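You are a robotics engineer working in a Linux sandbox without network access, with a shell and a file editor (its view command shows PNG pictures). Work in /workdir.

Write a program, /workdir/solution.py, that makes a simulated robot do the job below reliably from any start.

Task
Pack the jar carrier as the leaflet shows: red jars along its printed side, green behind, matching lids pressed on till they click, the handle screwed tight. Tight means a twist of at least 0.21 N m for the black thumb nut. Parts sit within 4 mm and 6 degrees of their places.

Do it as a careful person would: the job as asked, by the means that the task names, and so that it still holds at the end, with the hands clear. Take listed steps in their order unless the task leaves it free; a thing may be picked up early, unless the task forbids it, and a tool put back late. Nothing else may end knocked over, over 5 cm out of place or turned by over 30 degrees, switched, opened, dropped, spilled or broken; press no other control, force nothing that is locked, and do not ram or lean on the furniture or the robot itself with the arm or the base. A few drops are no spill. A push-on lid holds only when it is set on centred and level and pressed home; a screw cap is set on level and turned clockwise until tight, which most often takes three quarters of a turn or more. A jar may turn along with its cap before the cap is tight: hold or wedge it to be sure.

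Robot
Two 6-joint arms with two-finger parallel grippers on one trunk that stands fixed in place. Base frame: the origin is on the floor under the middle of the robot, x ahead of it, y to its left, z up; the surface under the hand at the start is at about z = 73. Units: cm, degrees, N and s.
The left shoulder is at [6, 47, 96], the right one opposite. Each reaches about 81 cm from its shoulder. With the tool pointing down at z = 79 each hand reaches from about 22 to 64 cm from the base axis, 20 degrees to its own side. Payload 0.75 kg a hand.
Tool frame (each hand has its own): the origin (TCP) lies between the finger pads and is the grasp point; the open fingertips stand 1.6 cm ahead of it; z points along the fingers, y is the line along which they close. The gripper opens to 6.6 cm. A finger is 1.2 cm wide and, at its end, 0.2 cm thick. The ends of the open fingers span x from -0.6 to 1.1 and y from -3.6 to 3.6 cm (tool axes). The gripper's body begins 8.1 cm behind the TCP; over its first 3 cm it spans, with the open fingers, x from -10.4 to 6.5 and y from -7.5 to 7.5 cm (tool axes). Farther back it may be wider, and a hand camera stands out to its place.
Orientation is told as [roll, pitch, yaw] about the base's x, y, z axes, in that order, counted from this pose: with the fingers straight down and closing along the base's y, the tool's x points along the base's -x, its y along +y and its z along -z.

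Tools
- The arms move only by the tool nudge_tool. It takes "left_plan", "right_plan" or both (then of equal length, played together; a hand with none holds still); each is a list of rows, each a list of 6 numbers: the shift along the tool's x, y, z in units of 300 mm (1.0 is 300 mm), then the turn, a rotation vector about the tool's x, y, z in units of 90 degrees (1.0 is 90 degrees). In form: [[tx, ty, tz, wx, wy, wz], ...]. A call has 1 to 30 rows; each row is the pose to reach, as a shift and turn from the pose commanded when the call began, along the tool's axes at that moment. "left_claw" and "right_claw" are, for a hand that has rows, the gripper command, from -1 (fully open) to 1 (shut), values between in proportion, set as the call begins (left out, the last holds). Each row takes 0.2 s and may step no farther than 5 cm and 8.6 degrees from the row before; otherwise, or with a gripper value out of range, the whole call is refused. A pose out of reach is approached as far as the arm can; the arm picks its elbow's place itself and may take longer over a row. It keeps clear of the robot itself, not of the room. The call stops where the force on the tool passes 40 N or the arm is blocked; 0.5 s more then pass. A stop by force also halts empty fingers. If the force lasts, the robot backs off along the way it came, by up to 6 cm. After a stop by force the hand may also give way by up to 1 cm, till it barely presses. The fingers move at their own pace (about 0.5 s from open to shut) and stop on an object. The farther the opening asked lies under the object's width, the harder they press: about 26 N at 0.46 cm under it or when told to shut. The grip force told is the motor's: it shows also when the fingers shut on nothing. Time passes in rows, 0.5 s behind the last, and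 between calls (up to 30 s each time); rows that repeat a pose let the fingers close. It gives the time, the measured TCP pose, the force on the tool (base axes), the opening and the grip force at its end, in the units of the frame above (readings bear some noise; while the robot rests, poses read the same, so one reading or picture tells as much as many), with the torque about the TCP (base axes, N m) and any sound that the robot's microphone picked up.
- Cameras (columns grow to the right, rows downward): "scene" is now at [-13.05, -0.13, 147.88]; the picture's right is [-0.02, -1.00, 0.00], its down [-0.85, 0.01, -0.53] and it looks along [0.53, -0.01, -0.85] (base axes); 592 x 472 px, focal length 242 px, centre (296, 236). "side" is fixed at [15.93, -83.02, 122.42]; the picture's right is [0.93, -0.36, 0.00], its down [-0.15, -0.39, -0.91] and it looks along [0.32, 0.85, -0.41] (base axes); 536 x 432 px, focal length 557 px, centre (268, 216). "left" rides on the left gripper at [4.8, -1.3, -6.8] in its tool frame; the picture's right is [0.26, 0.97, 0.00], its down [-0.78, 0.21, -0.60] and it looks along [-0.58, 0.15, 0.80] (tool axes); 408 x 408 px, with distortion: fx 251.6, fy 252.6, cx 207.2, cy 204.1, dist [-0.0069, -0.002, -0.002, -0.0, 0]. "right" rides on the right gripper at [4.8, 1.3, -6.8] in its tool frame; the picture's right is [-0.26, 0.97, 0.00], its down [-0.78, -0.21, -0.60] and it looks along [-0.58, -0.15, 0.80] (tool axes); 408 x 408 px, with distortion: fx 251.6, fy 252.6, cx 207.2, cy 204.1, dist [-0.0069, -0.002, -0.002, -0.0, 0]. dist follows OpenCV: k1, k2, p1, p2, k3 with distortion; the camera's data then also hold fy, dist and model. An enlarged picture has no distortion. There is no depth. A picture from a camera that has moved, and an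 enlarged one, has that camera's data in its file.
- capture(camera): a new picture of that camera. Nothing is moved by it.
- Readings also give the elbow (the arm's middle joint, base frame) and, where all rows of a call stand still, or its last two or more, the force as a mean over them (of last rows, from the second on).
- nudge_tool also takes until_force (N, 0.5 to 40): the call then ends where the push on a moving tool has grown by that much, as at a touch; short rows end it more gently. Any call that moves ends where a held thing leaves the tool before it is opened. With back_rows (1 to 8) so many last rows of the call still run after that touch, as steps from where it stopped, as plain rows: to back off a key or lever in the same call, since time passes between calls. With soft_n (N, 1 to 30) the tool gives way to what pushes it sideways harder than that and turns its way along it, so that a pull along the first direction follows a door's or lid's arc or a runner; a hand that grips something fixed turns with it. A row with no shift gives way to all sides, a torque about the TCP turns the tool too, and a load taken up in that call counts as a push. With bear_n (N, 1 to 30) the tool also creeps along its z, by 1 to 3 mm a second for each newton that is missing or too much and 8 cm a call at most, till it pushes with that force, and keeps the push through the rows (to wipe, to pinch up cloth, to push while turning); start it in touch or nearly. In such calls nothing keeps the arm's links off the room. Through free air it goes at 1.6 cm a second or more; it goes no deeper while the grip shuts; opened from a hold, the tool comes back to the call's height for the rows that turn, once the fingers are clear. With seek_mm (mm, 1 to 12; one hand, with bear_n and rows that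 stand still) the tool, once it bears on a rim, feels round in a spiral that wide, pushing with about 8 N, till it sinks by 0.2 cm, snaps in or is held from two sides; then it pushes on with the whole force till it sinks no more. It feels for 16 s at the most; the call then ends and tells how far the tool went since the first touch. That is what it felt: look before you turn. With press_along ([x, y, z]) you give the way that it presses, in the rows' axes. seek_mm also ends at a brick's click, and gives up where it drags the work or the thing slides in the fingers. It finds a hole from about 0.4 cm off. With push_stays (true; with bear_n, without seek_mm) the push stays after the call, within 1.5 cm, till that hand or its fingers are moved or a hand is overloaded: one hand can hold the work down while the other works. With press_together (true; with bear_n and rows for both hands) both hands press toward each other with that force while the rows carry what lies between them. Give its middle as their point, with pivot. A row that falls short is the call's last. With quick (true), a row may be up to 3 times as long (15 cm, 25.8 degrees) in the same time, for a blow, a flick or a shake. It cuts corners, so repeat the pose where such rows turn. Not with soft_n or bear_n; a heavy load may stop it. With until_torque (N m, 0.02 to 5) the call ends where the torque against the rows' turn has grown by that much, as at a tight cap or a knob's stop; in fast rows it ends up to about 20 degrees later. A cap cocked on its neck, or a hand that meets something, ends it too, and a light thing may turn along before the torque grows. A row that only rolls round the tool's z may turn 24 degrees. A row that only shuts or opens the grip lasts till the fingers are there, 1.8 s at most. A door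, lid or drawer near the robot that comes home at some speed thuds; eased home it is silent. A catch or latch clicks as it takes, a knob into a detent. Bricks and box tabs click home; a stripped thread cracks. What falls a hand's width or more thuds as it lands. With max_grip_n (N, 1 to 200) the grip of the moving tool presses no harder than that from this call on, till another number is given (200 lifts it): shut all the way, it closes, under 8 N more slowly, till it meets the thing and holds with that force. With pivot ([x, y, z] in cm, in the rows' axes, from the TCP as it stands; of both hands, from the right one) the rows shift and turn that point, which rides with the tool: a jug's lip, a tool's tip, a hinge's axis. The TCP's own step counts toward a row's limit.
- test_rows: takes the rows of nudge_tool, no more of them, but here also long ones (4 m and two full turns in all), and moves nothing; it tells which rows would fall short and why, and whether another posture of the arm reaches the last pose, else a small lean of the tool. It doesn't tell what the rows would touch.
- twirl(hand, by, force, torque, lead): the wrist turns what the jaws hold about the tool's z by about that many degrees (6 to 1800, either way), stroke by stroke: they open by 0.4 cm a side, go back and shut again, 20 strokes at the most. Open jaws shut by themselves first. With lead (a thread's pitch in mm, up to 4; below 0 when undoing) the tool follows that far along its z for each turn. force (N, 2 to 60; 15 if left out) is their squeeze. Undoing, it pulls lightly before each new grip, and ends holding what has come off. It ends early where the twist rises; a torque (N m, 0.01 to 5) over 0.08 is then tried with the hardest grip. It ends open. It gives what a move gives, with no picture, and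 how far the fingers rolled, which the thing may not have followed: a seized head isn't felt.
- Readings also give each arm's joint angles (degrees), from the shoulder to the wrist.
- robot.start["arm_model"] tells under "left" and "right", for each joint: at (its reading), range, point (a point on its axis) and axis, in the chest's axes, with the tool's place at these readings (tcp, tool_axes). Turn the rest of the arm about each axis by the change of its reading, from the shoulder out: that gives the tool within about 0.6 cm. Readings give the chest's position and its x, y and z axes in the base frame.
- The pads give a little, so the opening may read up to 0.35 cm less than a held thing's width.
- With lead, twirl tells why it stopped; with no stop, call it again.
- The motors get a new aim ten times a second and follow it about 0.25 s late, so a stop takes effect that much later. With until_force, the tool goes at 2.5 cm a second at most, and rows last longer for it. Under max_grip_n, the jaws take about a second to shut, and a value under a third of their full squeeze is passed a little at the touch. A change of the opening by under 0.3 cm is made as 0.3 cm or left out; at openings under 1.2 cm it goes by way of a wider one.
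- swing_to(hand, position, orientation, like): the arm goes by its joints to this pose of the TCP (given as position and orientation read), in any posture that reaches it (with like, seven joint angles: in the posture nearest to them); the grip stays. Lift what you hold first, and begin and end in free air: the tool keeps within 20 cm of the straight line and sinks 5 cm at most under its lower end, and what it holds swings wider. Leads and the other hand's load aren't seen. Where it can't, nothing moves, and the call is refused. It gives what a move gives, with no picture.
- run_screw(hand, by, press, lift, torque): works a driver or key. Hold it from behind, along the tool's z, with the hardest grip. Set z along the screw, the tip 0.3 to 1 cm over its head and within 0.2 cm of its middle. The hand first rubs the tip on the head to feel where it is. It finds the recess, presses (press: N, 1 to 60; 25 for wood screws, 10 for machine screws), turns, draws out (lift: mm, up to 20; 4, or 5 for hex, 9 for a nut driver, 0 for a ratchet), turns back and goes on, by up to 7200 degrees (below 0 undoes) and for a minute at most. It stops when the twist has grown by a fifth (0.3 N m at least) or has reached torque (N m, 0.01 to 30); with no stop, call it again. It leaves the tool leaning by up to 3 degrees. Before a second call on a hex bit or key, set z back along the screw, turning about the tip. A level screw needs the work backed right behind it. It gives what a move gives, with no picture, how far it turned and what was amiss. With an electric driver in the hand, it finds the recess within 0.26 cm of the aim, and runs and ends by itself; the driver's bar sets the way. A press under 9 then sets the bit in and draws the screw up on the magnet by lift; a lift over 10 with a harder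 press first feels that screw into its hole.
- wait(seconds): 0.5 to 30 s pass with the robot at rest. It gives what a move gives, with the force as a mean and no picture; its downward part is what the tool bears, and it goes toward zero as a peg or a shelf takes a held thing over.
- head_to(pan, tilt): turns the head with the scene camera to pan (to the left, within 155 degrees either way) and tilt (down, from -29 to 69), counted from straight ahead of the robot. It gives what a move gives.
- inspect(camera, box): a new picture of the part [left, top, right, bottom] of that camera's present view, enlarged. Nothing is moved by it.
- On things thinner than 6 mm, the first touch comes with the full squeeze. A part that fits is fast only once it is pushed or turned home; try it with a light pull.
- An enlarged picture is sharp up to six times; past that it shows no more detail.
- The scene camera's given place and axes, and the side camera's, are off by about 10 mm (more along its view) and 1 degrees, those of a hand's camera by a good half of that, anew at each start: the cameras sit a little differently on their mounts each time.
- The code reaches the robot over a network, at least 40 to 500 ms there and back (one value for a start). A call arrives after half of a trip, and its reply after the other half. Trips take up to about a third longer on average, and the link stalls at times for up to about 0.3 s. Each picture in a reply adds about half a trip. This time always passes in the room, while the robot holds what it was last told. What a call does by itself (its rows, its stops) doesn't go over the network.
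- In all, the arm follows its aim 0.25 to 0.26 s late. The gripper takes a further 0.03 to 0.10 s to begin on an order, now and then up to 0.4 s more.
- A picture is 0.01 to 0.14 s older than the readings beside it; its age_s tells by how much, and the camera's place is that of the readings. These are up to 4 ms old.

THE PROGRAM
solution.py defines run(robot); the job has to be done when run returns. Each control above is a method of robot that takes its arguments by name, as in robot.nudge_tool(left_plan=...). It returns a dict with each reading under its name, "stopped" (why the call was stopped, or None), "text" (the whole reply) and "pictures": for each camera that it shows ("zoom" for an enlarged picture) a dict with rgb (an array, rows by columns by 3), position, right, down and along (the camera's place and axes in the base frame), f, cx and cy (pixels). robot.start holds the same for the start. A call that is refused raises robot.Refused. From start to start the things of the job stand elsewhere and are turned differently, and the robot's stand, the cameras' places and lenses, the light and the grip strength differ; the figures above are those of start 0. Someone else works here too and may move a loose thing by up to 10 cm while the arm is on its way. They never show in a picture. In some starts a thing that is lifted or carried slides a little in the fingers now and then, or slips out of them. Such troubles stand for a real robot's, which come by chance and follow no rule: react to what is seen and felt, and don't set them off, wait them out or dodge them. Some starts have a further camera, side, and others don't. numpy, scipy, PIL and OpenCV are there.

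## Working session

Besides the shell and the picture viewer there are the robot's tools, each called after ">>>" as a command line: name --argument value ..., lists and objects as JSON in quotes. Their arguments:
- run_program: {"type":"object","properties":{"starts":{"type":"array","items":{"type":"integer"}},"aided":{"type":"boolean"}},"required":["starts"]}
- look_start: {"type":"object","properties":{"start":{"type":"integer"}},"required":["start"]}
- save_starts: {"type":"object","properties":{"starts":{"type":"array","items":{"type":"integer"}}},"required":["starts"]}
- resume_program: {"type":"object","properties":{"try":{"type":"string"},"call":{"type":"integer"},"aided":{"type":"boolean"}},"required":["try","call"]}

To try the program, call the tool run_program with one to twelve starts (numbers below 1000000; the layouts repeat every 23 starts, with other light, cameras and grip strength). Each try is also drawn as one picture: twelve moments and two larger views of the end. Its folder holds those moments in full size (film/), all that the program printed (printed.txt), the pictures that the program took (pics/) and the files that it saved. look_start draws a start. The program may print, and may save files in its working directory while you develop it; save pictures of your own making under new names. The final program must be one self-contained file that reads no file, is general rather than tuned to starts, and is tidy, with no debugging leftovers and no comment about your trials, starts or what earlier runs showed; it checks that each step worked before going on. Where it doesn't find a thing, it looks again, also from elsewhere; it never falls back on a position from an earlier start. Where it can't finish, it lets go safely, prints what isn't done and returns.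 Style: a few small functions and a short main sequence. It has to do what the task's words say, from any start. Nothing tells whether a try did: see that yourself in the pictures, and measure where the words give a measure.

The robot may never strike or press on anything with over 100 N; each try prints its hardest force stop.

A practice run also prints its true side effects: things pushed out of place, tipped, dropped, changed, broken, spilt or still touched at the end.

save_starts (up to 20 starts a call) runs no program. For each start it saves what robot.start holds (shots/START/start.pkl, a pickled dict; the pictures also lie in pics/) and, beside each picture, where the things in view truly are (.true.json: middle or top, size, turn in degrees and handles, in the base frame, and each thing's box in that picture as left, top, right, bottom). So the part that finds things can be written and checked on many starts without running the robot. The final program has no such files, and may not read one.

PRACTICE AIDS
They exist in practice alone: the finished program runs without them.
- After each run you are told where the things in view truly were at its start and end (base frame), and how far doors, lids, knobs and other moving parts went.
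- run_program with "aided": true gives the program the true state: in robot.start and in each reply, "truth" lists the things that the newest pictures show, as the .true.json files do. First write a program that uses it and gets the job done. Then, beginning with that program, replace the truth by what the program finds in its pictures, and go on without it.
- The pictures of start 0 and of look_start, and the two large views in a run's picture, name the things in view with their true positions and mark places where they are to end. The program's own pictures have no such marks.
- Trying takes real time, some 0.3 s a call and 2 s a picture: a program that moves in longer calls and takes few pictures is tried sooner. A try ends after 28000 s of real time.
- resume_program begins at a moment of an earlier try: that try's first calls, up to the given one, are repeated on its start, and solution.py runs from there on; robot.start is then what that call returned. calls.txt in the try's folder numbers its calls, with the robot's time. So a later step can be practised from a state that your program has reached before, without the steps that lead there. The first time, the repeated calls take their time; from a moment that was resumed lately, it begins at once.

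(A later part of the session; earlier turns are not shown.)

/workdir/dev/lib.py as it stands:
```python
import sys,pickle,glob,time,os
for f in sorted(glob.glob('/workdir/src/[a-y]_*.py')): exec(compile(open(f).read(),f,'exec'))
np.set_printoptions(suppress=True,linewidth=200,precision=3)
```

```bash
cd /workdir && cat src/e_planning.py src/f_arm.py
```

```text
# ---------------------------------------------------------------- planning

REACH, NEAR, NEVER = 59.6, 2.0, 1e3
WIDTHS = {"jar": 5.0, "lid": 5.2, "nut": 2.94, "handle": 2.2, "long divider": 0.5, "short divider": 0.5}
LIFTS = {"carrier": 3.0, "long divider": 12.0, "short divider": 5.5, "jar": 6.0, "lid": 3.0, "handle": 4.5, "nut": 3.0}
LEAN_GAINS = {"long divider": 4.7, "short divider": 6.0, "jar": 9.0, "lid": 8.0, "handle": 6.0, "nut": 0.0}
LEANS = (0, 8, 15, 21, 27, 33, 38, 43)
Grasp = namedtuple("Grasp", "tool width cost")
Plan = namedtuple("Plan", "cost hand grasp source goal")
Step = namedtuple("Step", "kind colour place hand")
STEPS = ([Step("long divider", "", shift(0, 0, FLOOR), "right")]
         + [Step("short divider", "", standing(0, y, 90, FLOOR), "right") for y in (CELL_X, -CELL_X)]
         + [Step(kind, colour, shift(x, y * SIDE[hand], z), hand)
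            for kind, z, hand in (("jar", FLOOR, "left"), ("lid", FLOOR + LID_SEAT, "right"))
            for colour, x in (("green", CELL_X), ("red", -CELL_X)) for y in (-CELL_Y, 0, CELL_Y)]
         + [Step("handle", "", shift(0, 0, POST_TOP), "left")]
         + [Step("nut", "", shift(0, STUD_Y * side, HANDLE_TOP), hand) for hand, side in SIDE.items()])


def pinch(x, y, low, heading, lean):
    """The tool's pose with its fingertips about (x, y), reaching down to `low`, and leaning toward the heading."""
    height = low + 0.6 * np.cos(np.radians(lean)) + 0.48 * abs(np.sin(np.radians(lean)))
    return standing(x, y, heading, height) @ turn("y", -lean) @ DOWN @ shift(-PAD_X, 0, 0.6 - TIP)


@functools.cache
def grasps(kind, upright=False):
    """The ways to hold a thing, in its own frame."""
    if kind == "carrier":
        spots = [(-6.75, y, 2.7, heading, 0.8, 0.1 * abs(y)) for y in (-7, -5, -2, 0, 2, 5, 7) for heading in (-90, 90)]
        spots += [(x, y, 2.7, 0, 1.8, 1.5) for x in (-5.2, -4) for y in (-STUD_Y, STUD_Y)]
        spots += [(0, y, 8.0, heading, 2.2, 2.5) for y in (-STUD_Y, STUD_Y) for heading in (-90, 90)]
    elif SHAPES[kind].round:
        lows = {"jar": (4.0, 4.4), "lid": (0.25,), "nut": (0.55,)}[kind]
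        spots = [(0, 0, low, 0, WIDTHS[kind], 2.0 * (low - lows[0])) for low in lows]
    else:
        offsets = {"handle": range(-4, 3), "long divider": range(-3, 4), "short divider": (-4.5, -3.7, -3, -2, -1.2)}
        spots = [(0, y, 0.25 if kind == "handle" else 1.8, 90, WIDTHS[kind], 0.08 * y * y) for y in offsets[kind]]
    return [Grasp(pinch(x, y, low, heading, lean), width, cost + lean / 25 + (lean / 35) ** 4)
            for x, y, low, heading, width, cost in spots for lean in ((0,) if upright else LEANS)]


def stances(kind, pose):
    """The poses in which a thing looks just the same."""
    step = 360 if kind == "carrier" else 15 if SHAPES[kind].round else 180
    return np.array([pose @ turn("z", angle) for angle in range(0, 360, step)])


@functools.cache
def gripper_points(hand, width):
    """Points on the gripper, and the room that each of them needs."""
    hulls = gripper_hulls(hand, width)
    fingers = np.vstack([np.vstack([corners, skin(corners, 0.45)]) for corners in hulls[:2]])
    body = np.vstack([np.vstack([corners, skin(corners, 1.1)]) for corners in hulls[2:]])
    return np.vstack([fingers, body]), np.r_[np.full(len(fingers), 0.08), np.full(len(body), 0.4)]


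def gaps_to(bodies, points, needs=0.0):
    """For each body and each row of points, the least gap between them, up to NEAR."""
    gaps, needs = np.full((len(bodies), len(points)), NEAR), np.broadcast_to(needs, points.shape[:2])
    rows, columns = np.nonzero(points[..., 2] < TABLE + STUD_TOP + 2 * NEAR)
    points, needs = points[rows, columns], needs[rows, columns]
    for gap, (shape, pose) in zip(gaps, bodies):
        corners = apply(pose, shape.corners)
        near = np.flatnonzero(points[:, 2] < corners[:, 2].max() + NEAR + 0.4)
        near = near[(np.abs(points[near, :2] - pose[:2, 3]) < shape.radius + NEAR + 0.4).all(1)]
        local = apply(inv(pose), points[near])
        np.minimum.at(gap, rows[near], np.min([solid.gaps(local) for solid in shape.solids], 0) - needs[near])
    return gaps


@contextlib.contextmanager
def supposing(thing, pose, gone=()):
    """For a while, the thing is believed to have this pose and the others to be gone."""
    base = thing.base
    thing.base = thing.local @ inv(thing.pose) @ pose @ inv(thing.local) @ base
    for other in gone:
        other.lost = True
    try:
        yield
    finally:
        thing.base = base
        for other in gone:
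            other.lost = False


def heading_of(hand, tool):
    """The direction of the arm, and how far the gripper is turned from it."""
    wrist = wrist_reach(hand, tool)
    arm = np.degrees(np.arctan2(wrist[..., 1], wrist[..., 0]))
    return arm, (np.degrees(np.arctan2(-tool[..., 0, 1], tool[..., 1, 1])) - arm + 180) % 360 - 180


def within_reach(hand, tool):
    """The same pose, drawn level toward the shoulder if it is out of reach."""
    wrist = wrist_reach(hand, tool)
    excess = max(0.0, 1 - np.sqrt(REACH ** 2 - wrist[2] ** 2) / norm(wrist[:2]))
    return shift(*(-excess * wrist[:2])) @ tool


def raised(pose, z):
    return shift(0, 0, z - pose[2, 3]) @ pose


def sweep(hand, start, end, step):
    """Poses after `start` up to `end`, about `step` cm apart, with the wrist on a straight line."""
    headings = [sum(heading_of(hand, pose)) for pose in (start, end)]
    first, last = (turn("z", -heading) @ frame(rotation=pose[:3, :3]) for heading, pose in zip(headings, (start, end)))
    bend = untwist(inv(first) @ last)
    count = int(max(norm(end[:3, 3] - start[:3, 3]) / step, abs(headings[1] - headings[0]) / (2.2 * step),
                    np.degrees(norm(bend)) / (2 * step))) + 1
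    poses = []
    for share in np.arange(1, count + 1) / count:
        wrist = shoulder(hand) + (1 - share) * wrist_reach(hand, start) + share * wrist_reach(hand, end)
        heading = (1 - share) * headings[0] + share * headings[1]
        poses.append(frame(wrist) @ turn("z", heading) @ first @ twist(share * bend) @ shift(0, 0, WRIST))
    return poses


class Planner:
    """Chooses grasps, paths and places from what the world is believed to be."""

    def __init__(self, world):
        self.world = world

    def costs(self, hand, tools, widths, bodies, lift):
        """How awkward each tool pose is, if it is to be left straight upward by `lift`."""
        reach = np.maximum(*(norm(wrist_reach(hand, shift(0, 0, z) @ tools), axis=1) for z in (0, lift)))
        twisted = np.abs(heading_of(hand, tools)[1])
        costs = np.where((reach > REACH) | (twisted > 140), NEVER, ramp(reach, 56.5, REACH) ** 2 + (twisted / 110) ** 2)
        for width in set(widths[costs < NEVER]):
            rows = np.flatnonzero((costs < NEVER) & (widths == width))
            points, needs = gripper_points(hand, round(width, 1))
            points = apply(tools[rows], points)
            height = points[..., 2] - TABLE
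            gaps = np.vstack([gaps_to(bodies, points, needs), (height[:, needs > 0.1].min(1) - 0.5).clip(None, NEAR)])
            foreign = (1.5 - self.world.ground_at(points)).clip(0, 4) * ramp(-height, -22, -6) * (points[..., 0] > self.world.front)
            costs[rows] += np.where(gaps < 0, NEVER, 0.8 / (gaps.clip(0) + 0.15) - 0.8 / (NEAR + 0.15)).sum(0)
            costs[rows] += foreign.max(1)
        return costs

    def stance_costs(self, hand, thing, pose, options, room):
        """For each grasp, the cost of the best stance of the thing at this pose, and that stance."""
        poses = stances(thing.kind, pose)
        tools = np.vstack([poses @ grasp.tool for grasp in options])
        widths = np.repeat([min(6.6, grasp.width + room) for grasp in options], len(poses))
        with supposing(thing, pose):
            bodies = self.world.bodies(thing if thing.shape.round else None)
        lift = LIFTS[thing.kind] if self.in_carrier(pose) else min(3.0, LIFTS[thing.kind])
        costs = self.costs(hand, tools, widths, bodies, lift).reshape(len(options), -1)
        return costs.min(1), poses[costs.argmin(1)]

    def in_carrier(self, pose):
        return (np.abs(apply(inv(self.world.carrier.pose), pose[:3, 3])[:2]) < (7.15, 11.45)).all()

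    def ends(self, thing, pose, room, upright=False):
        return {hand: self.stance_costs(hand, thing, pose, grasps(thing.kind, upright), room) for hand in SIDE}

    def join(self, thing, sources, goals, upright=False):
        """The best plan between a source and a goal, both as `ends` gives them."""
        options = grasps(thing.kind, upright)
        return min((Plan(grasp.cost + sources[hand][0][k] + goals[hand][0][k], hand, grasp, sources[hand][1][k],
                         goals[hand][1][k]) for hand in SIDE for k, grasp in enumerate(options)), key=lambda p: p.cost)

    def direct(self, thing, goal):
        upright = thing.kind == "nut" and self.in_carrier(goal)
        return self.join(thing, self.ends(thing, thing.pose, 1.4, upright), self.ends(thing, goal, 0.8, upright), upright)

    def free_spots(self, thing, hands, reserved, count=12):
        """Roomy spots on the bare table that these hands reach with little lean, the best first."""
        spots = GROUND.reshape(-1, 3)
        spots = spots[np.abs(spots[:, 1]) < 40]
        spots = spots[(self.world.ground_at(spots) > thing.shape.radius + 1.5) & (spots[:, 0] > self.world.front + thing.shape.radius)]
        rim = ring(thing.shape.radius, 0.5, 12)[:, :3]
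        near, far = (gaps_to(self.world.bodies(thing) + reserved, spots[:, None] + rim * (k, k, 1)) for k in (1, 1 + 2 / thing.shape.radius))
        excess = sum((norm(spots[:, :2] - shoulder(hand)[:2], axis=1) - 56).clip(0) for hand in hands)
        costs = (NEVER * (near.min(0) < 0.8) + (2 * NEAR - near - far).sum(0) + 0.05 * excess ** 2
                 + 0.04 * norm(spots - thing.pose[:3, 3], axis=1))
        chosen = []
        while len(chosen) < count and costs.min() < NEVER:
            chosen.append(spots[costs.argmin()])
            costs[norm(spots - chosen[-1], axis=1) < 3.5] = NEVER
        return [frame(spot) for spot in chosen]

    def via_table(self, thing, goal, hand, reserved=()):
        """The best plan to set a thing down where that hand can take it on, to `goal` if one is given."""
        upright, plans = thing.kind == "nut", []
        sources = self.ends(thing, thing.pose, 1.4)
        goals = None if goal is None else self.ends(thing, goal, 0.8, upright)
        first = min(SIDE, key=lambda name: sources[name][0].min() - 2 * (name == hand))
        for spot in self.free_spots(thing, {first, hand}, list(reserved)):
            there = self.ends(thing, spot, 1.4)
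            plan, onward = self.join(thing, sources, there), self.ends(thing, spot, 1.4, True) if upright else there
            rest = onward[hand][0].min() if goal is None else self.join(thing, onward, goals, upright).cost
            plans.append(plan._replace(cost=plan.cost + rest))
        return min(plans, key=lambda plan: plan.cost, default=Plan(NEVER, *[None] * 4))

    def strain(self, poses, steps):
        """Roughly how hard these steps are to reach, for each pose of the carrier."""
        total = 0.0
        for step in steps:
            places, height = apply(poses, step.place[None, :3, 3])[:, 0], step.place[2, 3] + LIFTS[step.kind] + 22
            free = np.sqrt(REACH ** 2 - (TABLE + height - shoulder("left")[2]) ** 2) + LEAN_GAINS[step.kind]
            spare = {hand: free - norm(places[:, :2] - shoulder(hand)[:2], axis=1) for hand in SIDE}
            total += np.min([ramp(-spare[hand], -4, 0) ** 2 + 8 * ramp(-spare[hand], -0.5, 0.5) + (-spare[hand]).clip(0)
                             + 2.0 * (hand != step.hand) for hand in SIDE], 0)
        return total

    def slide(self, poses):
        """The carrier's poses on its way to each of these."""
        start, shares = self.world.carrier.pose, np.linspace(0.15, 1, 8)
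        return np.array([[start @ twist(share * untwist(inv(start) @ pose)) for share in shares] for pose in poses])

    def work_poses(self, steps):
        """Poses for the carrier as (cost, pose, things in the way), the best first."""
        carrier = self.world.carrier
        poses = twists(np.arange(43, 56), np.arange(-12, 13), TABLE, 0, 0, yaw_of(carrier.pose) + np.arange(-16, 17, 4))
        poses = poses[np.argsort(self.strain(poses, steps))[:700]]
        rim = carrier.shape.solids[0].edges[:, :3]
        rim = rim[rim[:, 2] > FLOOR - 0.01][::3]
        loose = [thing for thing in self.world.known() if carrier not in thing.chain()]
        gaps = gaps_to([(t.shape, t.pose) for t in loose], apply(self.slide(poses), rim).reshape(len(poses), -1, 3))
        gaps += (1.0 - gaps_to([(t.shape, t.pose) for t in loose], apply(carrier.pose, rim)[None])).clip(0, 0.6)
        prices = np.array([[{"nut": 1.0, "lid": 2.0, "jar": 3.0}.get(thing.kind, NEVER)] for thing in loose])
        moves = np.array([untwist(inv(carrier.pose) @ pose) for pose in poses])
        costs = (self.strain(poses, steps) + np.where(gaps < 0.9, prices, 0.5 * (NEAR - gaps.clip(None, NEAR))).sum(0)
                 + 0.1 * norm(moves[:, :3], axis=1) + 6 * np.abs(moves[:, 5])
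                 + NEVER * (apply(poses, rim)[..., 0].min(1) < self.world.front + 1))
        while costs.min() < NEVER:
            best = costs.argmin()
            yield costs[best], poses[best], [thing for thing, gap in zip(loose, gaps[:, best]) if gap < 0.9]
            costs[norm(moves[:, [0, 1, 5]] * (1, 1, 12) - moves[best, [0, 1, 5]] * (1, 1, 12), axis=1) < 1.8] = NEVER

    def route(self, hand, start, end, width, load=None, step=3.0):
        """Legs of poses from `start` up, across and down to `end`, as low as is safe."""
        points, needs = gripper_points(hand, round(width, 1))
        if load:
            points, needs = np.vstack([points, apply(load.local, load.shape.skin)]), np.r_[needs, np.zeros(len(load.shape.skin))]
        lowest = min(start[2, 3], end[2, 3])
        for z in np.r_[np.arange(lowest, TABLE + 26, 1.5), TABLE + 26]:
            first, last = (within_reach(hand, raised(pose, max(z, pose[2, 3]))) for pose in (start, end))
            across = sweep(hand, first, last, 1.5)
            swept = apply(np.array([first] + across), points)
            room = np.minimum(gaps_to(self.world.bodies(load), swept, needs).min(0), swept[..., 2].min(1) - TABLE)
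            away = norm(np.array([first] + across)[:, None, :2, 3] - [start[:2, 3], end[:2, 3]], axis=2).min(1)
            foreign = (self.world.ground_at(swept) < 0) & (swept[..., 2] < TABLE + 12) & (swept[..., 0] > self.world.front)
            if (room >= 0.9 + 0.9 * ramp(away, 0, 6)).all() and not foreign[away > 6].any():
                break
        return [sweep(hand, a, b, step) for a, b in ((start, first), (first, last), (last, end)) if norm(a - b) > 0.05]

# ---------------------------------------------------------------- moving an arm

STIFFNESS = np.array([100, 290, 280, 25, 45, 10])
FRICTION = np.array([0.22, 0.72, 0.35, 0.1, 0.05, 0.25])
LEARNING = np.array([0.6, 0.6, 0.6, 0.3, 0.3, 0.3])
WEIGHTS = {"jar": 1.8, "handle": 0.5}
PARKS = {hand: ([30, 38 * side, 100], [0, -40, -62 * side]) for hand, side in SIDE.items()}


def giving(hand, angles, weight, point):
    """How far each joint gives under a weight at a point, which is told from the joints' frames."""
    frames = np.array(joint_frames(hand, angles))
    axes = frames[np.arange(6), :3, ["xyz".index(axis) for axis in JOINT_AXES]]
    torques = (axes * np.cross(point - frames[:6, :3, 3], (0, 0, -weight))).sum(1) / 100
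    return np.degrees(torques / STIFFNESS)


def sagging(angles):
    """How far the joints give under the arm's own weight."""
    upper, fore, tool = np.cos(np.radians(np.cumsum(angles[[1, 2, 4]])))
    return np.array([0, 0.42 * upper + 0.94 * fore + 0.2 * tool, 0.58 * fore + 0.2 * tool, 0, 0, 0])


class Trouble(Exception):
    """Something did not go as planned."""


class Arm:
    """Brings the tool to true poses, leading each joint's command by its sag and friction."""

    def __init__(self, robot, hand):
        self.robot, self.hand, self.name = robot, hand, hand.name
        self.bias, self.drag, self.command = np.zeros(6), np.zeros(6), hand.read
        self.parked, self.load, self.reply = False, None, robot.start

    @property
    def pose(self):
        return self.hand.tool.pose

    def reading(self, name):
        return self.reply[f"{self.name}_{name}"]

    def call(self, tool, **arguments):
        self.reply = getattr(self.robot, tool)(**arguments)
        self.hand.take(self.reply)
        return self.reply

    def swing_to_park(self):
        position, orientation = PARKS[self.name]
        self.call("swing_to", hand=self.name, position=position, orientation=orientation)
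        self.command, self.bias, self.drag, self.parked = tool_at(position, orientation), np.zeros(6), np.zeros(6), True

    def lead(self, angles, push=0.0):
        """How far the commands have to lead the joints for the tool to push down with that force."""
        weight = WEIGHTS.get(self.load.kind, 0) if self.load else 0
        return (self.bias + FRICTION * self.drag - sagging(angles)
                + giving(self.name, angles, push - weight, joint_frames(self.name, angles)[-1][:3, 3]))

    def commands_for(self, poses, pushes=0.0):
        commands, turned = [], self.hand.angles
        for angles, push in zip(map(self.hand.angles_for, poses), np.broadcast_to(pushes, len(poses))):
            moving = np.abs(angles - turned) > 0.08
            self.drag, turned = np.where(moving, np.sign(angles - turned), self.drag), np.where(moving, angles, turned)
            command = joint_frames(self.name, angles + self.lead(angles, push))[-1]
            last = commands[-1] if commands else self.command
            change = untwist(inv(last) @ command)
            count = int(max(norm(change[:3]) / 4.8, np.degrees(norm(change[3:])) / 8.2)) + 1
            commands += [last @ twist(change * (k + 1) / count) for k in range(count)]
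        return commands

    def send(self, commands, opening=None, **options):
        """Plays the commands, in as many calls as it takes. Tells why it stopped, if it did."""
        if opening is not None:
            options[self.name + "_claw"] = float(np.clip(1 - opening / 3.3, -1, 1))
        for first in range(0, len(commands), 30):
            chunk = commands[first:first + 30]
            rows = [(untwist(inv(self.command) @ command) / np.repeat((30, np.pi / 2), 3)).tolist() for command in chunk]
            self.call("nudge_tool", **{self.name + "_plan": rows}, **options)
            self.command, self.parked = chunk[-1], False
            if self.reply["stopped"] or "bear_n" in options:
                self.lose_command()
            if self.reply["stopped"]:
                break
        return self.reply["stopped"]

    def lose_command(self):
        """After a call that moved the command by itself, it is taken to be where the joints would rest."""
        self.drag = np.zeros(6)
        self.command = joint_frames(self.name, self.hand.angles + self.lead(self.hand.angles))[-1]

    def move(self, *legs, opening=None, free=True):
        """Goes along legs of poses, with a short halt after each. In free air it learns how the joints sag."""
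        stopped = self.send(self.commands_for([pose for leg in legs for pose in leg + leg[-1:]]), opening)
        if stopped:
            raise Trouble(stopped)
        if free:
            angles = self.hand.angles
            self.bias += LEARNING * (joints_for(self.name, self.command) - angles - self.lead(angles)).clip(-1, 1)

    def press(self, pose, force, start=0.0):
        """Pushes straight down with a force that grows to so many N, if the tool is held at this pose."""
        pushes = np.r_[np.linspace(start, force, int(abs(force - start) / 2.5) + 2)[1:], force]
        return self.send(self.commands_for([within_reach(self.name, pose)] * len(pushes), pushes))

    def through(self, *poses, step=0.5, **options):
        """Goes slowly from pose to pose."""
        poses = [within_reach(self.name, pose) for pose in poses]
        self.move(*(sweep(self.name, a, b, step) for a, b in zip([self.pose] + poses, poses)), **options)

    def lower(self, pose, **options):
        """Comes onto a pose from straight above, so that friction always acts on the joints alike."""
        self.through(raised(pose, max(self.pose[2, 3] - 0.3, pose[2, 3] + 0.5)), pose, **options)

    def miss(self, pose, lever=3.0):
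        """How far sideways the tool is from a pose, with its turn counted at so many cm."""
        return np.hypot(norm(pose[:2, 3] - self.pose[:2, 3]), lever * norm(untwist(inv(pose) @ self.pose)[3:]))

    def grip(self, opening):
        self.send([self.command] * 3, opening)
```

```bash
cd /workdir && cat src/g_job.py dev/z_debug.py dev/tools.py
```

```text
# ---------------------------------------------------------------- the job

HALVES, WHOLE = ((30, 76, -4, 44), (30, 76, -44, 4)), (30, 76, -44, 44)
ENTRIES = {"long divider": POST_TOP - FLOOR, "short divider": WALL_TOP - FLOOR, "jar": WALL_TOP - FLOOR,
           "lid": 1.2, "handle": STUD_TOP - POST_TOP, "nut": STUD_TOP - HANDLE_TOP}


class Packer:
    def __init__(self, robot):
        self.robot, self.world = robot, World(robot.start)
        self.planner = Planner(self.world)
        self.arms = {name: Arm(robot, hand) for name, hand in self.world.hands.items()}
        self.done = []

    # ---- looking

    def scene_view(self, area):
        corners = box_corners(area[:2], area[2:], (TABLE, TABLE + 9))
        pixels = self.overview.project(corners).clip(0, self.overview.free.shape[::-1])
        box = [int(value) for value in (*pixels.min(0), *pixels.max(0))]
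        view = View(self.robot.inspect(camera="scene", box=box)["pictures"]["zoom"], self.world.scene)
        self.world.mask_robot(view)
        return view

    def hand_view(self, arm):
        view = arm.hand.view(self.robot.capture(camera=arm.name)["pictures"][arm.name])
        self.world.mask_robot(view)
        return view

    def first_look(self):
        self.robot.head_to(pan=0, tilt=48)
        for arm in self.arms.values():
            arm.swing_to_park()
        picture = self.robot.capture(camera="scene")["pictures"]["scene"]
        self.world.scene.put(camera_pose(picture), SCENE_DOUBT)
        self.overview = View(picture, self.world.scene)
        halves, whole = [self.scene_view(area) for area in HALVES], self.scene_view(WHOLE)
        self.world.level_camera(halves)
        self.world.survey(halves, whole)
        for arm in self.arms.values():
            view = arm.hand.view(self.robot.capture(camera=arm.name)["pictures"][arm.name])
            arm.hand.calibrate_mount(view)
            self.world.mask_robot(view)
            self.world.track([view], [])
        self.world.map_ground(whole)

    def look(self, arm, things, scene=False):
        """Fits the belief to the hand's picture, and to one from the head if asked. Gives the supports."""
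        for thing in things:
            thing.loosen()
        support = {}
        if scene:
            x, y = arm.pose[:2, 3]
            support = self.world.track([self.scene_view((x - 14, x + 14, y - 17, y + 17))], things)
        for thing, value in self.world.track([self.hand_view(arm)], things).items():
            support[thing] = max(value, support.get(thing, 0))
        return support

    # ---- moving things

    def travel(self, arm, pose, opening=None):
        other = next(other for other in self.arms.values() if other is not arm)
        self.park(other)
        self.go(arm, pose, opening)

    def go(self, arm, pose, opening=None):
        width = max(arm.hand.width, opening or 0)
        arm.move(*self.planner.route(arm.name, arm.pose, pose, width, arm.load, 2.5 if arm.load else 4.0), opening=opening)

    def park(self, arm):
        if not arm.parked:
            self.go(arm, tool_at(*PARKS[arm.name]))
            arm.parked = True

    def hover(self, arm, target, things, tolerance, lever=3.0):
        """Brings the tool onto the pose that `target` gives, as exactly as the pictures tell."""
        for _ in range(4):
            arm.lower(target())
            self.look(arm, things)
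            if arm.miss(target(), lever) < tolerance:
                break

    def approach(self, arm, thing, plan):
        """Brings the open fingers round a thing."""
        grasp = inv(thing.pose) @ plan.source @ plan.grasp.tool
        clear = (WALL_TOP if thing.kind == "carrier" else thing.shape.height) - grasp[2, 3] + TIP

        def target(height):
            return within_reach(arm.name, shift(0, 0, height) @ thing.pose @ grasp)

        self.travel(arm, target(clear + 2.0), min(6.6, plan.grasp.width + 1.4))
        if self.look(arm, [thing], scene=True).get(thing, 0) < 0.5:
            raise Trouble(f"the {thing} is not where it was")
        self.hover(arm, lambda: target(clear + 0.4), [thing], 0.18)
        arm.lower(target(0), free=False)
        return grasp

    def pick(self, arm, thing, plan):
        grasp = self.approach(arm, thing, plan)
        x, _, z, _, pitch, _ = untwist(inv(arm.pose) @ thing.pose @ grasp)
        arm.grip(0)
        if abs(arm.hand.width + 0.15 - plan.grasp.width) > 0.5:
            raise Trouble(f"the fingers did not close on the {thing}")
        thing.hold(arm.hand, twist((x, 0, z, 0, pitch, 0)) @ inv(plan.grasp.tool))
        arm.load = thing

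    def release(self, arm, parent):
        thing, arm.load = arm.load, None
        thing.set_down(parent)
        arm.grip(min(6.6, arm.hand.width + 1.0))
        rise = thing.pose[2, 3] + thing.shape.height + TIP + 1.5 - arm.pose[2, 3]
        arm.through(shift(0, 0, min(rise, 5.5)) @ arm.pose, step=0.8)
        return self.look(arm, [thing], scene=True).get(thing, 0)

    def tool_for(self, arm, goal, height=0.0):
        """The tool's pose that puts the load so high over the goal."""
        return within_reach(arm.name, shift(0, 0, height) @ goal @ inv(arm.load.local))

    def put_on_table(self, arm, goal):
        self.travel(arm, self.tool_for(arm, goal, 2.0))
        self.look(arm, [arm.load], scene=True)
        arm.lower(self.tool_for(arm, goal), free=False)
        self.sink(arm, self.tool_for(arm, goal), 0.05, (3,))
        self.release(arm, None)

    def insert(self, arm, base, place):
        thing = arm.load
        height = ENTRIES[thing.kind]
        self.travel(arm, self.tool_for(arm, base.pose @ place, height + 2.5))
        self.look(arm, [thing, base], scene=True)
        if "divider" in thing.kind:
            for rim in (POST_TOP, WALL_TOP) if thing.kind == "long divider" else (WALL_TOP,):
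                self.tip_in(arm, place, rim - FLOOR)
        else:
            self.hover(arm, lambda: self.tool_for(arm, base.pose @ place, height + 0.5), [thing, base], 0.15)
        (self.press_lid if thing.kind == "lid" else self.seat)(arm, base, place)
        self.release(arm, base)

    def tip_in(self, arm, place, rim):
        """Brings a divider past a rim one end after the other, each held off from its side."""
        thing, carrier = arm.load, self.world.carrier
        slant = np.degrees(0.62 / thing.shape.radius)

        def target(along, height, angle):
            return self.tool_for(arm, carrier.pose @ place @ shift(0, along, rim + height) @ turn("x", angle))

        self.hover(arm, lambda: target(0.15, 1.15, slant), [thing, carrier], 0.18, 6.0)
        arm.through(target(0.2, 0, slant), target(-0.2, -0.1, slant), target(-0.2, -0.7, 0), step=0.3, free=False)
        if self.sink(arm, target(-0.2, -0.7, 0), 0.45) > 0.45:
            raise Trouble(f"the {thing} caught on a rim")

    def sink(self, arm, pose, tolerance, forces=(4, 8)):
        """Pushes harder and harder till the tool is about down at the pose. Tells how far above it stays."""
        last = 0
        for force in forces:
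            if arm.pose[2, 3] - pose[2, 3] < tolerance:
                break
            arm.press(pose, force, last)
            last = force
        return arm.pose[2, 3] - pose[2, 3]

    def seat(self, arm, base, place):
        pose = self.tool_for(arm, base.pose @ place)
        arm.through(pose, step=0.4, free=False)
        if self.sink(arm, pose, 0.05, (3, 6, 10)) > 0.4:
            raise Trouble(f"the {arm.load} did not go home")
        arm.press(arm.pose, 1.5, 1.5)

    def press_lid(self, arm, jar, place):
        pose = self.tool_for(arm, jar.pose @ place)
        arm.through(shift(0, 0, 0.6) @ pose, step=0.3, free=False)
        last = 0
        for force in (5, 10, 15, 20, 25, 30):
            arm.press(pose, force, last)
            last = force
            if "click" in arm.reply["text"]:
                break
        arm.press(arm.pose, 1.5, last)

    def set_aside(self, thing, goal, hand, reserved=()):
        plan = self.planner.via_table(thing, goal, hand, reserved)
        if plan.cost >= NEVER:
            raise Trouble(f"no room for the {thing}")
        self.pick(self.arms[plan.hand], thing, plan)
        self.put_on_table(self.arms[plan.hand], plan.goal)

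    def loose(self, step):
        return [t for t in self.world.known(step.kind) if t.colour == step.colour and not t.packed]

    def draw_carrier(self, steps):
        """Slides the carrier to where these steps can be reached, after clearing its way."""
        carrier, planner = self.world.carrier, self.planner
        now = planner.strain(carrier.pose[None], steps)[0]
        for cost, pose, blockers in itertools.islice(planner.work_poses(steps), 12):
            if cost > now - 2:
                return False
            with supposing(carrier, carrier.pose, blockers):
                plan = planner.direct(carrier, pose)
            with supposing(carrier, pose, blockers):
                ready = steps[0].kind not in dict(RACKED) or any(
                    planner.direct(thing, pose @ steps[0].place).cost < NEVER for thing in self.loose(steps[0]))
            if plan.cost < NEVER and ready:
                break
        else:
            return False
        reserved = [(carrier.shape, way) for way in planner.slide([pose])[0]]
        for thing in blockers:
            usual = {"jar": "left", "lid": "right"}.get(thing.kind) or self.nut_hand(thing)
            self.set_aside(thing, None, usual, reserved)
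        self.pull(pose)
        return True

    def pull(self, pose):
        carrier = self.world.carrier
        plan = self.planner.direct(carrier, pose)
        arm = self.arms[plan.hand]
        self.approach(arm, carrier, plan)
        arm.grip(0)
        way = sweep(arm.name, arm.pose, pose @ inv(carrier.pose) @ arm.pose, 0.5)
        grasp = inv(carrier.pose) @ arm.pose
        arm.move(way, free=False)
        moved = arm.pose @ inv(grasp)
        carrier.put(standing(*moved[:2, 3], yaw_of(moved)), on_table(0.5, 2))
        arm.grip(plan.grasp.width + 1.4)
        arm.through(shift(0, 0, 4) @ arm.pose, step=0.8)
        self.look(arm, [carrier], scene=True)

    def nut_hand(self, nut):
        other = next((thing for thing in self.world.known("nut") if thing is not nut), nut)
        return "left" if nut.pose[1, 3] > other.pose[1, 3] else "right"

    def pack(self, step):
        carrier = self.world.carrier
        goal = carrier.pose @ step.place
        for _ in range(3):
            plan, thing = min(((self.planner.direct(thing, goal), thing) for thing in self.loose(step)),
                              key=lambda pair: pair[0].cost)
            if plan.cost < 16:
                break
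            thing = min(self.loose(step), key=lambda thing: norm(thing.pose[:3, 3] - shoulder(step.hand)))
            self.set_aside(thing, goal, step.hand)
        arm = self.arms[plan.hand]
        self.pick(arm, thing, plan)
        base = carrier
        if step.kind == "lid":
            base = min(self.world.known("jar"), key=lambda jar: norm(jar.pose[:3, 3] - goal[:3, 3]))
            place = shift(0, 0, LID_SEAT) @ frame(rotation=(inv(base.pose) @ plan.goal)[:3, :3])
        else:
            place = inv(carrier.pose) @ plan.goal
        self.insert(arm, base, place)
        thing.packed = True


def run(robot):
    packer = Packer(robot)
    packer.first_look()
    for number, step in enumerate(STEPS):
        if number in (0, 3):
            packer.draw_carrier(STEPS[number:])
        packer.pack(step)

# ================= debug hooks (dev only)
import os, pickle, time, traceback
np.set_printoptions(suppress=True, linewidth=200, precision=2)
DBG = dict(n=0, calls=0, truth=None, t=0.0, pics=True, packer=None)
LOGF = open("log.txt", "w")
def dbg(*a):
    print(f"{DBG['calls']:4d} {DBG['t']:6.1f}", *a, file=LOGF, flush=True)
class Spy:
    def __init__(s, robot): s.r = robot; s.start = robot.start; s.Refused = robot.Refused
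    def __getattr__(s, name):
        def call(**k):
            r = getattr(s.r, name)(**k); DBG["calls"] += 1
            if name in ("capture", "inspect"): DBG["pic"] = DBG.get("pic", -1) + 1; list(r["pictures"].values())[0]["n"] = DBG["pic"]
            if "truth" in r: DBG["truth"] = r["truth"]
            if "time" in r: DBG["t"] = r["time"]
            if name not in ("capture", "inspect"):
                extra = [l for l in r["text"].split("\n") if l.strip() and not l.startswith(("left_", "right_", "time", "chest", "head pan", "truth", "left joints", "right joints"))]
                if extra: dbg("   TEXT", name, " | ".join(extra)[:600])
            return r
        return call
def overlay(view, w, scale=2):
    im = cv2.resize(view.rgb, None, fx=scale, fy=scale, interpolation=cv2.INTER_CUBIC)
    for s in w.sights(view):
        for p in view.project(apply(s.node.pose, s.edges[:, :3])):
            cv2.circle(im, tuple(np.round(((p + .5) * scale - .5) * 16).astype(int).tolist()), 12, (255, 0, 255) if s.node.holder else (0, 255, 255), -1, cv2.LINE_AA, 4)
    return im
def fmt(pose):
    v = untwist(pose); return f"[{v[0]:.2f} {v[1]:.2f} {v[2]:.2f} | {np.degrees(v[3]):.1f} {np.degrees(v[4]):.1f} {np.degrees(v[5]):.1f}]"
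def wrap(cls, name, after=None, before=None):
    if not hasattr(cls, name): return
    old = getattr(cls, name)
    def new(self, *a, **k):
        st = before(self, *a, **k) if before else None
        r = old(self, *a, **k)
        if after: after(self, r, st, *a, **k)
        return r
    setattr(cls, name, new)
wrap(View, "__init__", lambda v, r, st, picture, camera: setattr(v, "n", picture.get("n")))
def _track_b(w, views, things): return [(t, t.pose, inv(views[0].camera.pose) @ t.pose) for t in things], views[0].camera.pose
def _track_a(w, r, st, views, things):
    DBG["n"] += 1; v = views[0]; cam = "scene" if v.camera is w.scene else [h.name for h in w.hands.values() if h.camera is v.camera][0]
    s = "; ".join(f"{t} {r.get(t, -1):.2f} d{v.camera.pose[:3, :3] @ ((inv(v.camera.pose) @ t.pose)[:3, 3] - rel[:3, 3])}" + (f" tilt {tilt_of(t.pose):.1f}" if t.holder else "") for t, p, rel in st[0][:3])
    low = [f"{t}:{x:.2f}" for t, x in r.items() if x < 0.5]
    dbg(f"  look#{DBG['n']} {cam} mean {np.mean(list(r.values()) or [0]):.2f} n{len(r)}", s, "LOW" if low else "", *low)
    if DBG["pics"]:
        cv2.imwrite(f"o{DBG['n']:03d}_{cam}.jpg", overlay(v, w)[..., ::-1], [1, 85])
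        pickle.dump(dict(cam=v.camera.pose, f=v.f, centre=v.centre, things=[(t.kind, t.pose, bool(t.holder)) for t in w.known()], call=DBG["calls"], pic=v.n, tools={n: (h.tool.pose, h.width) for n, h in w.hands.items()}), open(f"o{DBG['n']:03d}_{cam}.pkl", "wb"))
wrap(World, "track", _track_a, _track_b)
def _move_a(arm, r, st, *legs, **k):
    tgt = legs[-1][-1]
    dbg(f" move {arm.name[0]} {[len(l) for l in legs]} to {tgt[:3, 3]} lean {180 - tilt_of(tgt):.0f} err {arm.pose[:3, 3] - tgt[:3, 3]} {np.degrees(norm(untwist(inv(tgt) @ arm.pose)[3:])):.1f} dq {arm.hand.angles - arm.hand.angles_for(tgt)} F {arm.reading('contact_force')} w {arm.hand.width}")
wrap(Arm, "move", _move_a)
MOVES = open("moves.pkl", "wb")
def _send_a(arm, r, st, commands, *a, **k):
    pickle.dump(dict(hand=arm.name, qc=joints_for(arm.name, arm.command), q=arm.hand.angles, q0=st, drag=arm.drag, load=arm.load.kind if arm.load else None, by=traceback.extract_stack()[-3].name, n=len(commands), call=DBG["calls"], F=arm.reading("contact_force"), T=arm.reading("wrist_torque"), qr=arm.reading("joint angles"), bias=arm.bias.copy(), stop=r, z=arm.pose[2, 3]), MOVES); MOVES.flush()
wrap(Arm, "send", _send_a, lambda arm, *a, **k: arm.hand.angles.copy())
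wrap(Arm, "press", lambda arm, r, st, tgt, force, *a: dbg(f" press {arm.name[0]} {force} err {arm.pose[:3, 3] - tgt[:3, 3]} {np.degrees(norm(untwist(inv(tgt) @ arm.pose)[3:])):.1f} dq {arm.hand.angles - arm.hand.angles_for(tgt)} F {arm.reading('contact_force')} T {arm.reading('wrist_torque')} w {arm.hand.width}"))
wrap(Arm, "grip", lambda arm, r, st, *a, **k: dbg(f" grip {arm.name[0]} {a} w {arm.hand.width} f {arm.reading('grasp_force')} F {arm.reading('contact_force')}"))
wrap(Packer, "pick", None, lambda p, arm, thing, plan: dbg(f"PICK {thing} {arm.name} at {thing.pose[:2, 3]} cost {plan.cost:.1f} lean {180 - tilt_of(plan.grasp.tool):.0f} tcp {plan.grasp.tool[:3, 3]}"))
for _n in ("pull", "put_on_table", "insert", "seat", "release", "set_aside", "recover", "find_things", "tighten", "press_lid", "tip_in"):
    wrap(Packer, _n, None, lambda p, *a, _n=_n, **k: dbg(_n.upper(), *[x[:3, 3] if isinstance(x, np.ndarray) else x for x in a if isinstance(x, (np.ndarray, Thing))]))
def truth_report(p):
    T = DBG["truth"]
    if not T: return
    c = [t for t in T if t["name"] == "jar carrier"]
    if not c: return
    C = standing(*c[0]["centre"][:2], c[0]["yaw"] + 90); dbg("   TRUE carrier", c[0]["centre"], c[0]["yaw"] + 90, "believed", p.world.carrier.pose[:2, 3], round(yaw_of(p.world.carrier.pose), 1))
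    for t in T:
        q = apply(inv(C), np.array(t["centre"]))
        if t is not c[0] and abs(q[0]) < 8 and abs(q[1]) < 12: dbg("   TRUE", t["name"], q, "yaw", t["yaw"] - c[0]["yaw"], "tilt", t["tilt"], t["foot_top_z"])
def _pack_b(p, step):
    k = [i for i, s in enumerate(STEPS) if s is step][0]; dbg(f"STEP {k} {step.colour} {step.kind}")
    state = dict(world=p.world, overview=p.overview, arms={n: {k: v for k, v in vars(a).items() if k != "robot"} for n, a in p.arms.items()}, calls=DBG["calls"], other={k: v for k, v in vars(p).items() if k not in ("robot", "world", "planner", "arms", "overview")})
    class P(pickle.Pickler):
        def persistent_id(s, o):
            if isinstance(o, type) and o.__name__ in globals() and globals()[o.__name__] is o and o.__module__ == World.__module__: return ("cls", o.__name__)
            if isinstance(o, Shape): return ("shape", [k for k, v in SHAPES.items() if v is o][0])
    P(open(f"state{k}.pkl", "wb")).dump(state)
    if k >= STOP: raise SystemError("STOP")
wrap(Packer, "pack", lambda p, r, st, step: truth_report(p), _pack_b)
def load_state(p, path):
    class U(pickle.Unpickler):
        def persistent_load(s, i): return globals()[i[1]] if i[0] == "cls" else SHAPES[i[1]]
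    st = U(open(path, "rb")).load(); p.world = st["world"]; p.overview = st["overview"]; p.planner = Planner(p.world); DBG["calls"] = st["calls"]; vars(p).update(st["other"])
    for n, a in p.arms.items(): vars(a).update(st["arms"][n])
_run = run
def run(robot):
    t0 = time.time()
    try:
        if RESUME:
            p = Packer.__new__(Packer); p.robot = Spy(robot); p.arms = {n: Arm.__new__(Arm) for n in SIDE}
            for a in p.arms.values(): a.robot = p.robot
            load_state(p, RESUME[0]); resumed(p, RESUME[1])
        else:
            globals()["STEPS_"] = STEPS; _run(Spy(robot))
    except Exception:
        dbg(' / '.join(l.strip() for l in traceback.format_exc().split(chr(10)) if 'in new' not in l and 'r = old' not in l and '~~' not in l and '^^' not in l)[-700:]); print(traceback.format_exc().strip().split(chr(10))[-1][-200:])
    print("calls", DBG["calls"], "sim", DBG["t"], "real", round(time.time() - t0))
def resumed(p, k):
    for number, step in enumerate(STEPS):
        if k <= number < STOP: p.pack(step)
exec(open('dev/lib.py').read())
def overlay(view,w,scale=1):
    im=cv2.resize(view.rgb,None,fx=scale,fy=scale,interpolation=cv2.INTER_CUBIC); im[~cv2.resize(view.free.astype(np.uint8),None,fx=scale,fy=scale).astype(bool)]//=2
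    for s in w.sights(view):
        for p in view.project(apply(s.node.pose,s.edges[:,:3])): cv2.circle(im,tuple(np.round(((p+.5)*scale-.5)*16).astype(int)),10,(0,255,255),-1,cv2.LINE_AA,4)
    return im
def errs(w,truth):
    T=np.array([t['centre'][:2] for t in truth]); K=[t['name'].split()[-1] for t in truth]
    P=np.array([t.pose[:2,3] for t in w.known()]); N=np.array([t.kind.split()[-1] for t in w.known()])
    off=np.zeros(2); c=K.index('carrier'); off=w.carrier.pose[:2,3]-T[c]
    I=[np.argmin(norm(P-t-off,axis=1)+100*(N!=k)) for t,k in zip(T,K)]
    D=P[I]-T; A=P[I]-P[I].mean(0); B=T-T.mean(0); a=np.arctan2((B[:,0]*A[:,1]-B[:,1]*A[:,0]).sum(),(A*B).sum())
    R=turn('z',np.degrees(a))[:2,:2]; res=A-B@R.T
    col=sum(w.known()[i].colour!={'smooth':'red','crunchy':'green','red':'red','green':'green'}.get(t['name'].split()[0],'') for i,t in zip(I,truth))
    return f"off {D.mean(0).round(1)} rot {np.degrees(a):.1f} worst {norm(res,axis=1).max():.2f} {K[norm(res,axis=1).argmax()]} col {col}"
def load(n):
    L=pickle.load(open(glob.glob(f'runs/00[78]_start{n}/log.pkl')[0],'rb')); w=World(L['start'])
    E=[e for e in L['log'] if e['tag'] in('half','all')]; w.scene.base=camera_pose(E[0]['pic'])
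    for h in w.hands.values(): h.take(E[0]['read'])
    V=[View(e['pic'],w.scene) for e in E]
    for v in V: w.mask_robot(v)
    return L,w,V
import json
class Fixed:
    def __init__(s,pose): s.pose=pose
def logged(run):
    """All looks of a run as (number, name, View, things, tools)."""
    pics=sorted(glob.glob(f'runs/{run}/pics/*.png'),key=lambda f:int(os.path.basename(f).split('_')[0]))
    pics=[p for p in pics if not os.path.basename(p).startswith('000_')]; out=[]
    for f in sorted(glob.glob(f'runs/{run}/o*.pkl')):
        d=pickle.load(open(f,'rb')); k=int(os.path.basename(f)[1:4]); name=f.split('_')[-1][:-4]
        if 'pic' not in d and k<4: continue
        p=pics[d.get('pic',k+2)]; pic=json.load(open(p[:-3]+'json')); pic['rgb']=cv2.imread(p)[...,::-1].copy()
        v=View(pic,Fixed(d['cam'])); v.path=p
        for n,(pose,width) in d['tools'].items():
            hulls=[apply(pose,c) for c in gripper_hulls(n,width)]
            v.free&=~v.cover(hulls[:4] if n==name else hulls,0.15 if n==name else 0.5)
        out.append((k,name,v,d['things'],d['tools']))
    return out
def fit_dims(looks,kind,make,x0,prior=0.3,windows=(4,3,2,2)):
    """Fits the parameters of a shape to logged looks, with a small free twist per sight."""
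    x=np.array(x0,float); w=World.__new__(World)
    for window in windows:
        shape=make(x); H=np.eye(len(x))/prior**2; g=(np.array(x0)-x)/prior**2; n=0; alts=[make(x+0.004*e) for e in np.eye(len(x))]
        for k,name,v,things,tools in looks:
            for i,(kd,pose,held) in enumerate(things):
                if kd!=kind: continue
                others=[(SHAPES[a],b) for j,(a,b,c) in enumerate(things) if j!=i]
                eye=apply(inv(pose),v.camera.pose[:3,3]); E=shape.outline(eye); shown=w.visible(v,apply(pose,E[:,:3]),others+[(shape,pose)])
                A=[a.outline(eye) for a in alts]
                if shown.sum()<25: continue
                s=Sight(v,None,E[shown]); pose=s.refine(pose,spread(0.1,0.5),(3,2))
                if s.support<0.55: continue
                rel=inv(v.camera.pose)@pose; seen,nm=v.trace(rel,E[shown]); px=v.pixels(seen); off,cl=v.nearest_edges(px,nm,window)
                D=[]
                for a in A:
                    if len(a)!=len(E): a=a[np.argmin(norm(E[:,None,:3]-a[None,:,:3],axis=2)+10*(1-np.abs(E[:,3:]@a[:,3:].T)),axis=1)]
                    D.append(((v.pixels(apply(rel,a[shown,:3]))-px)*nm).sum(1)/0.004)
                D=np.array(D).T; D[np.abs(D)>200]=0
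                T=np.array([((v.pixels(apply(rel@twist(1e-4*e),E[shown,:3]))-px)*nm).sum(1)/1e-4 for e in np.eye(6)]).T
                wt=cl/(1+(off/(0.3*window))**2); M=np.c_[D,T]; HH=(M*wt[:,None]).T@M; gg=(M*wt[:,None]).T@off; m=len(x)
                P=inv(HH[m:,m:]+inv(spread(0.1,0.5))); H+=HH[:m,:m]-HH[:m,m:]@P@HH[m:,:m]; g+=gg[:m]-HH[:m,m:]@P@gg[m:]; n+=1
        x=x+np.linalg.solve(H,g)
    return x,np.sqrt(np.diag(inv(H))),n
def state(run,k):
    class U(pickle.Unpickler):
        def persistent_load(s, i): return globals()[i[1]] if i[0] == "cls" else SHAPES[i[1]]
    return U(open(f'runs/{run}/state{k}.pkl', "rb")).load()
```

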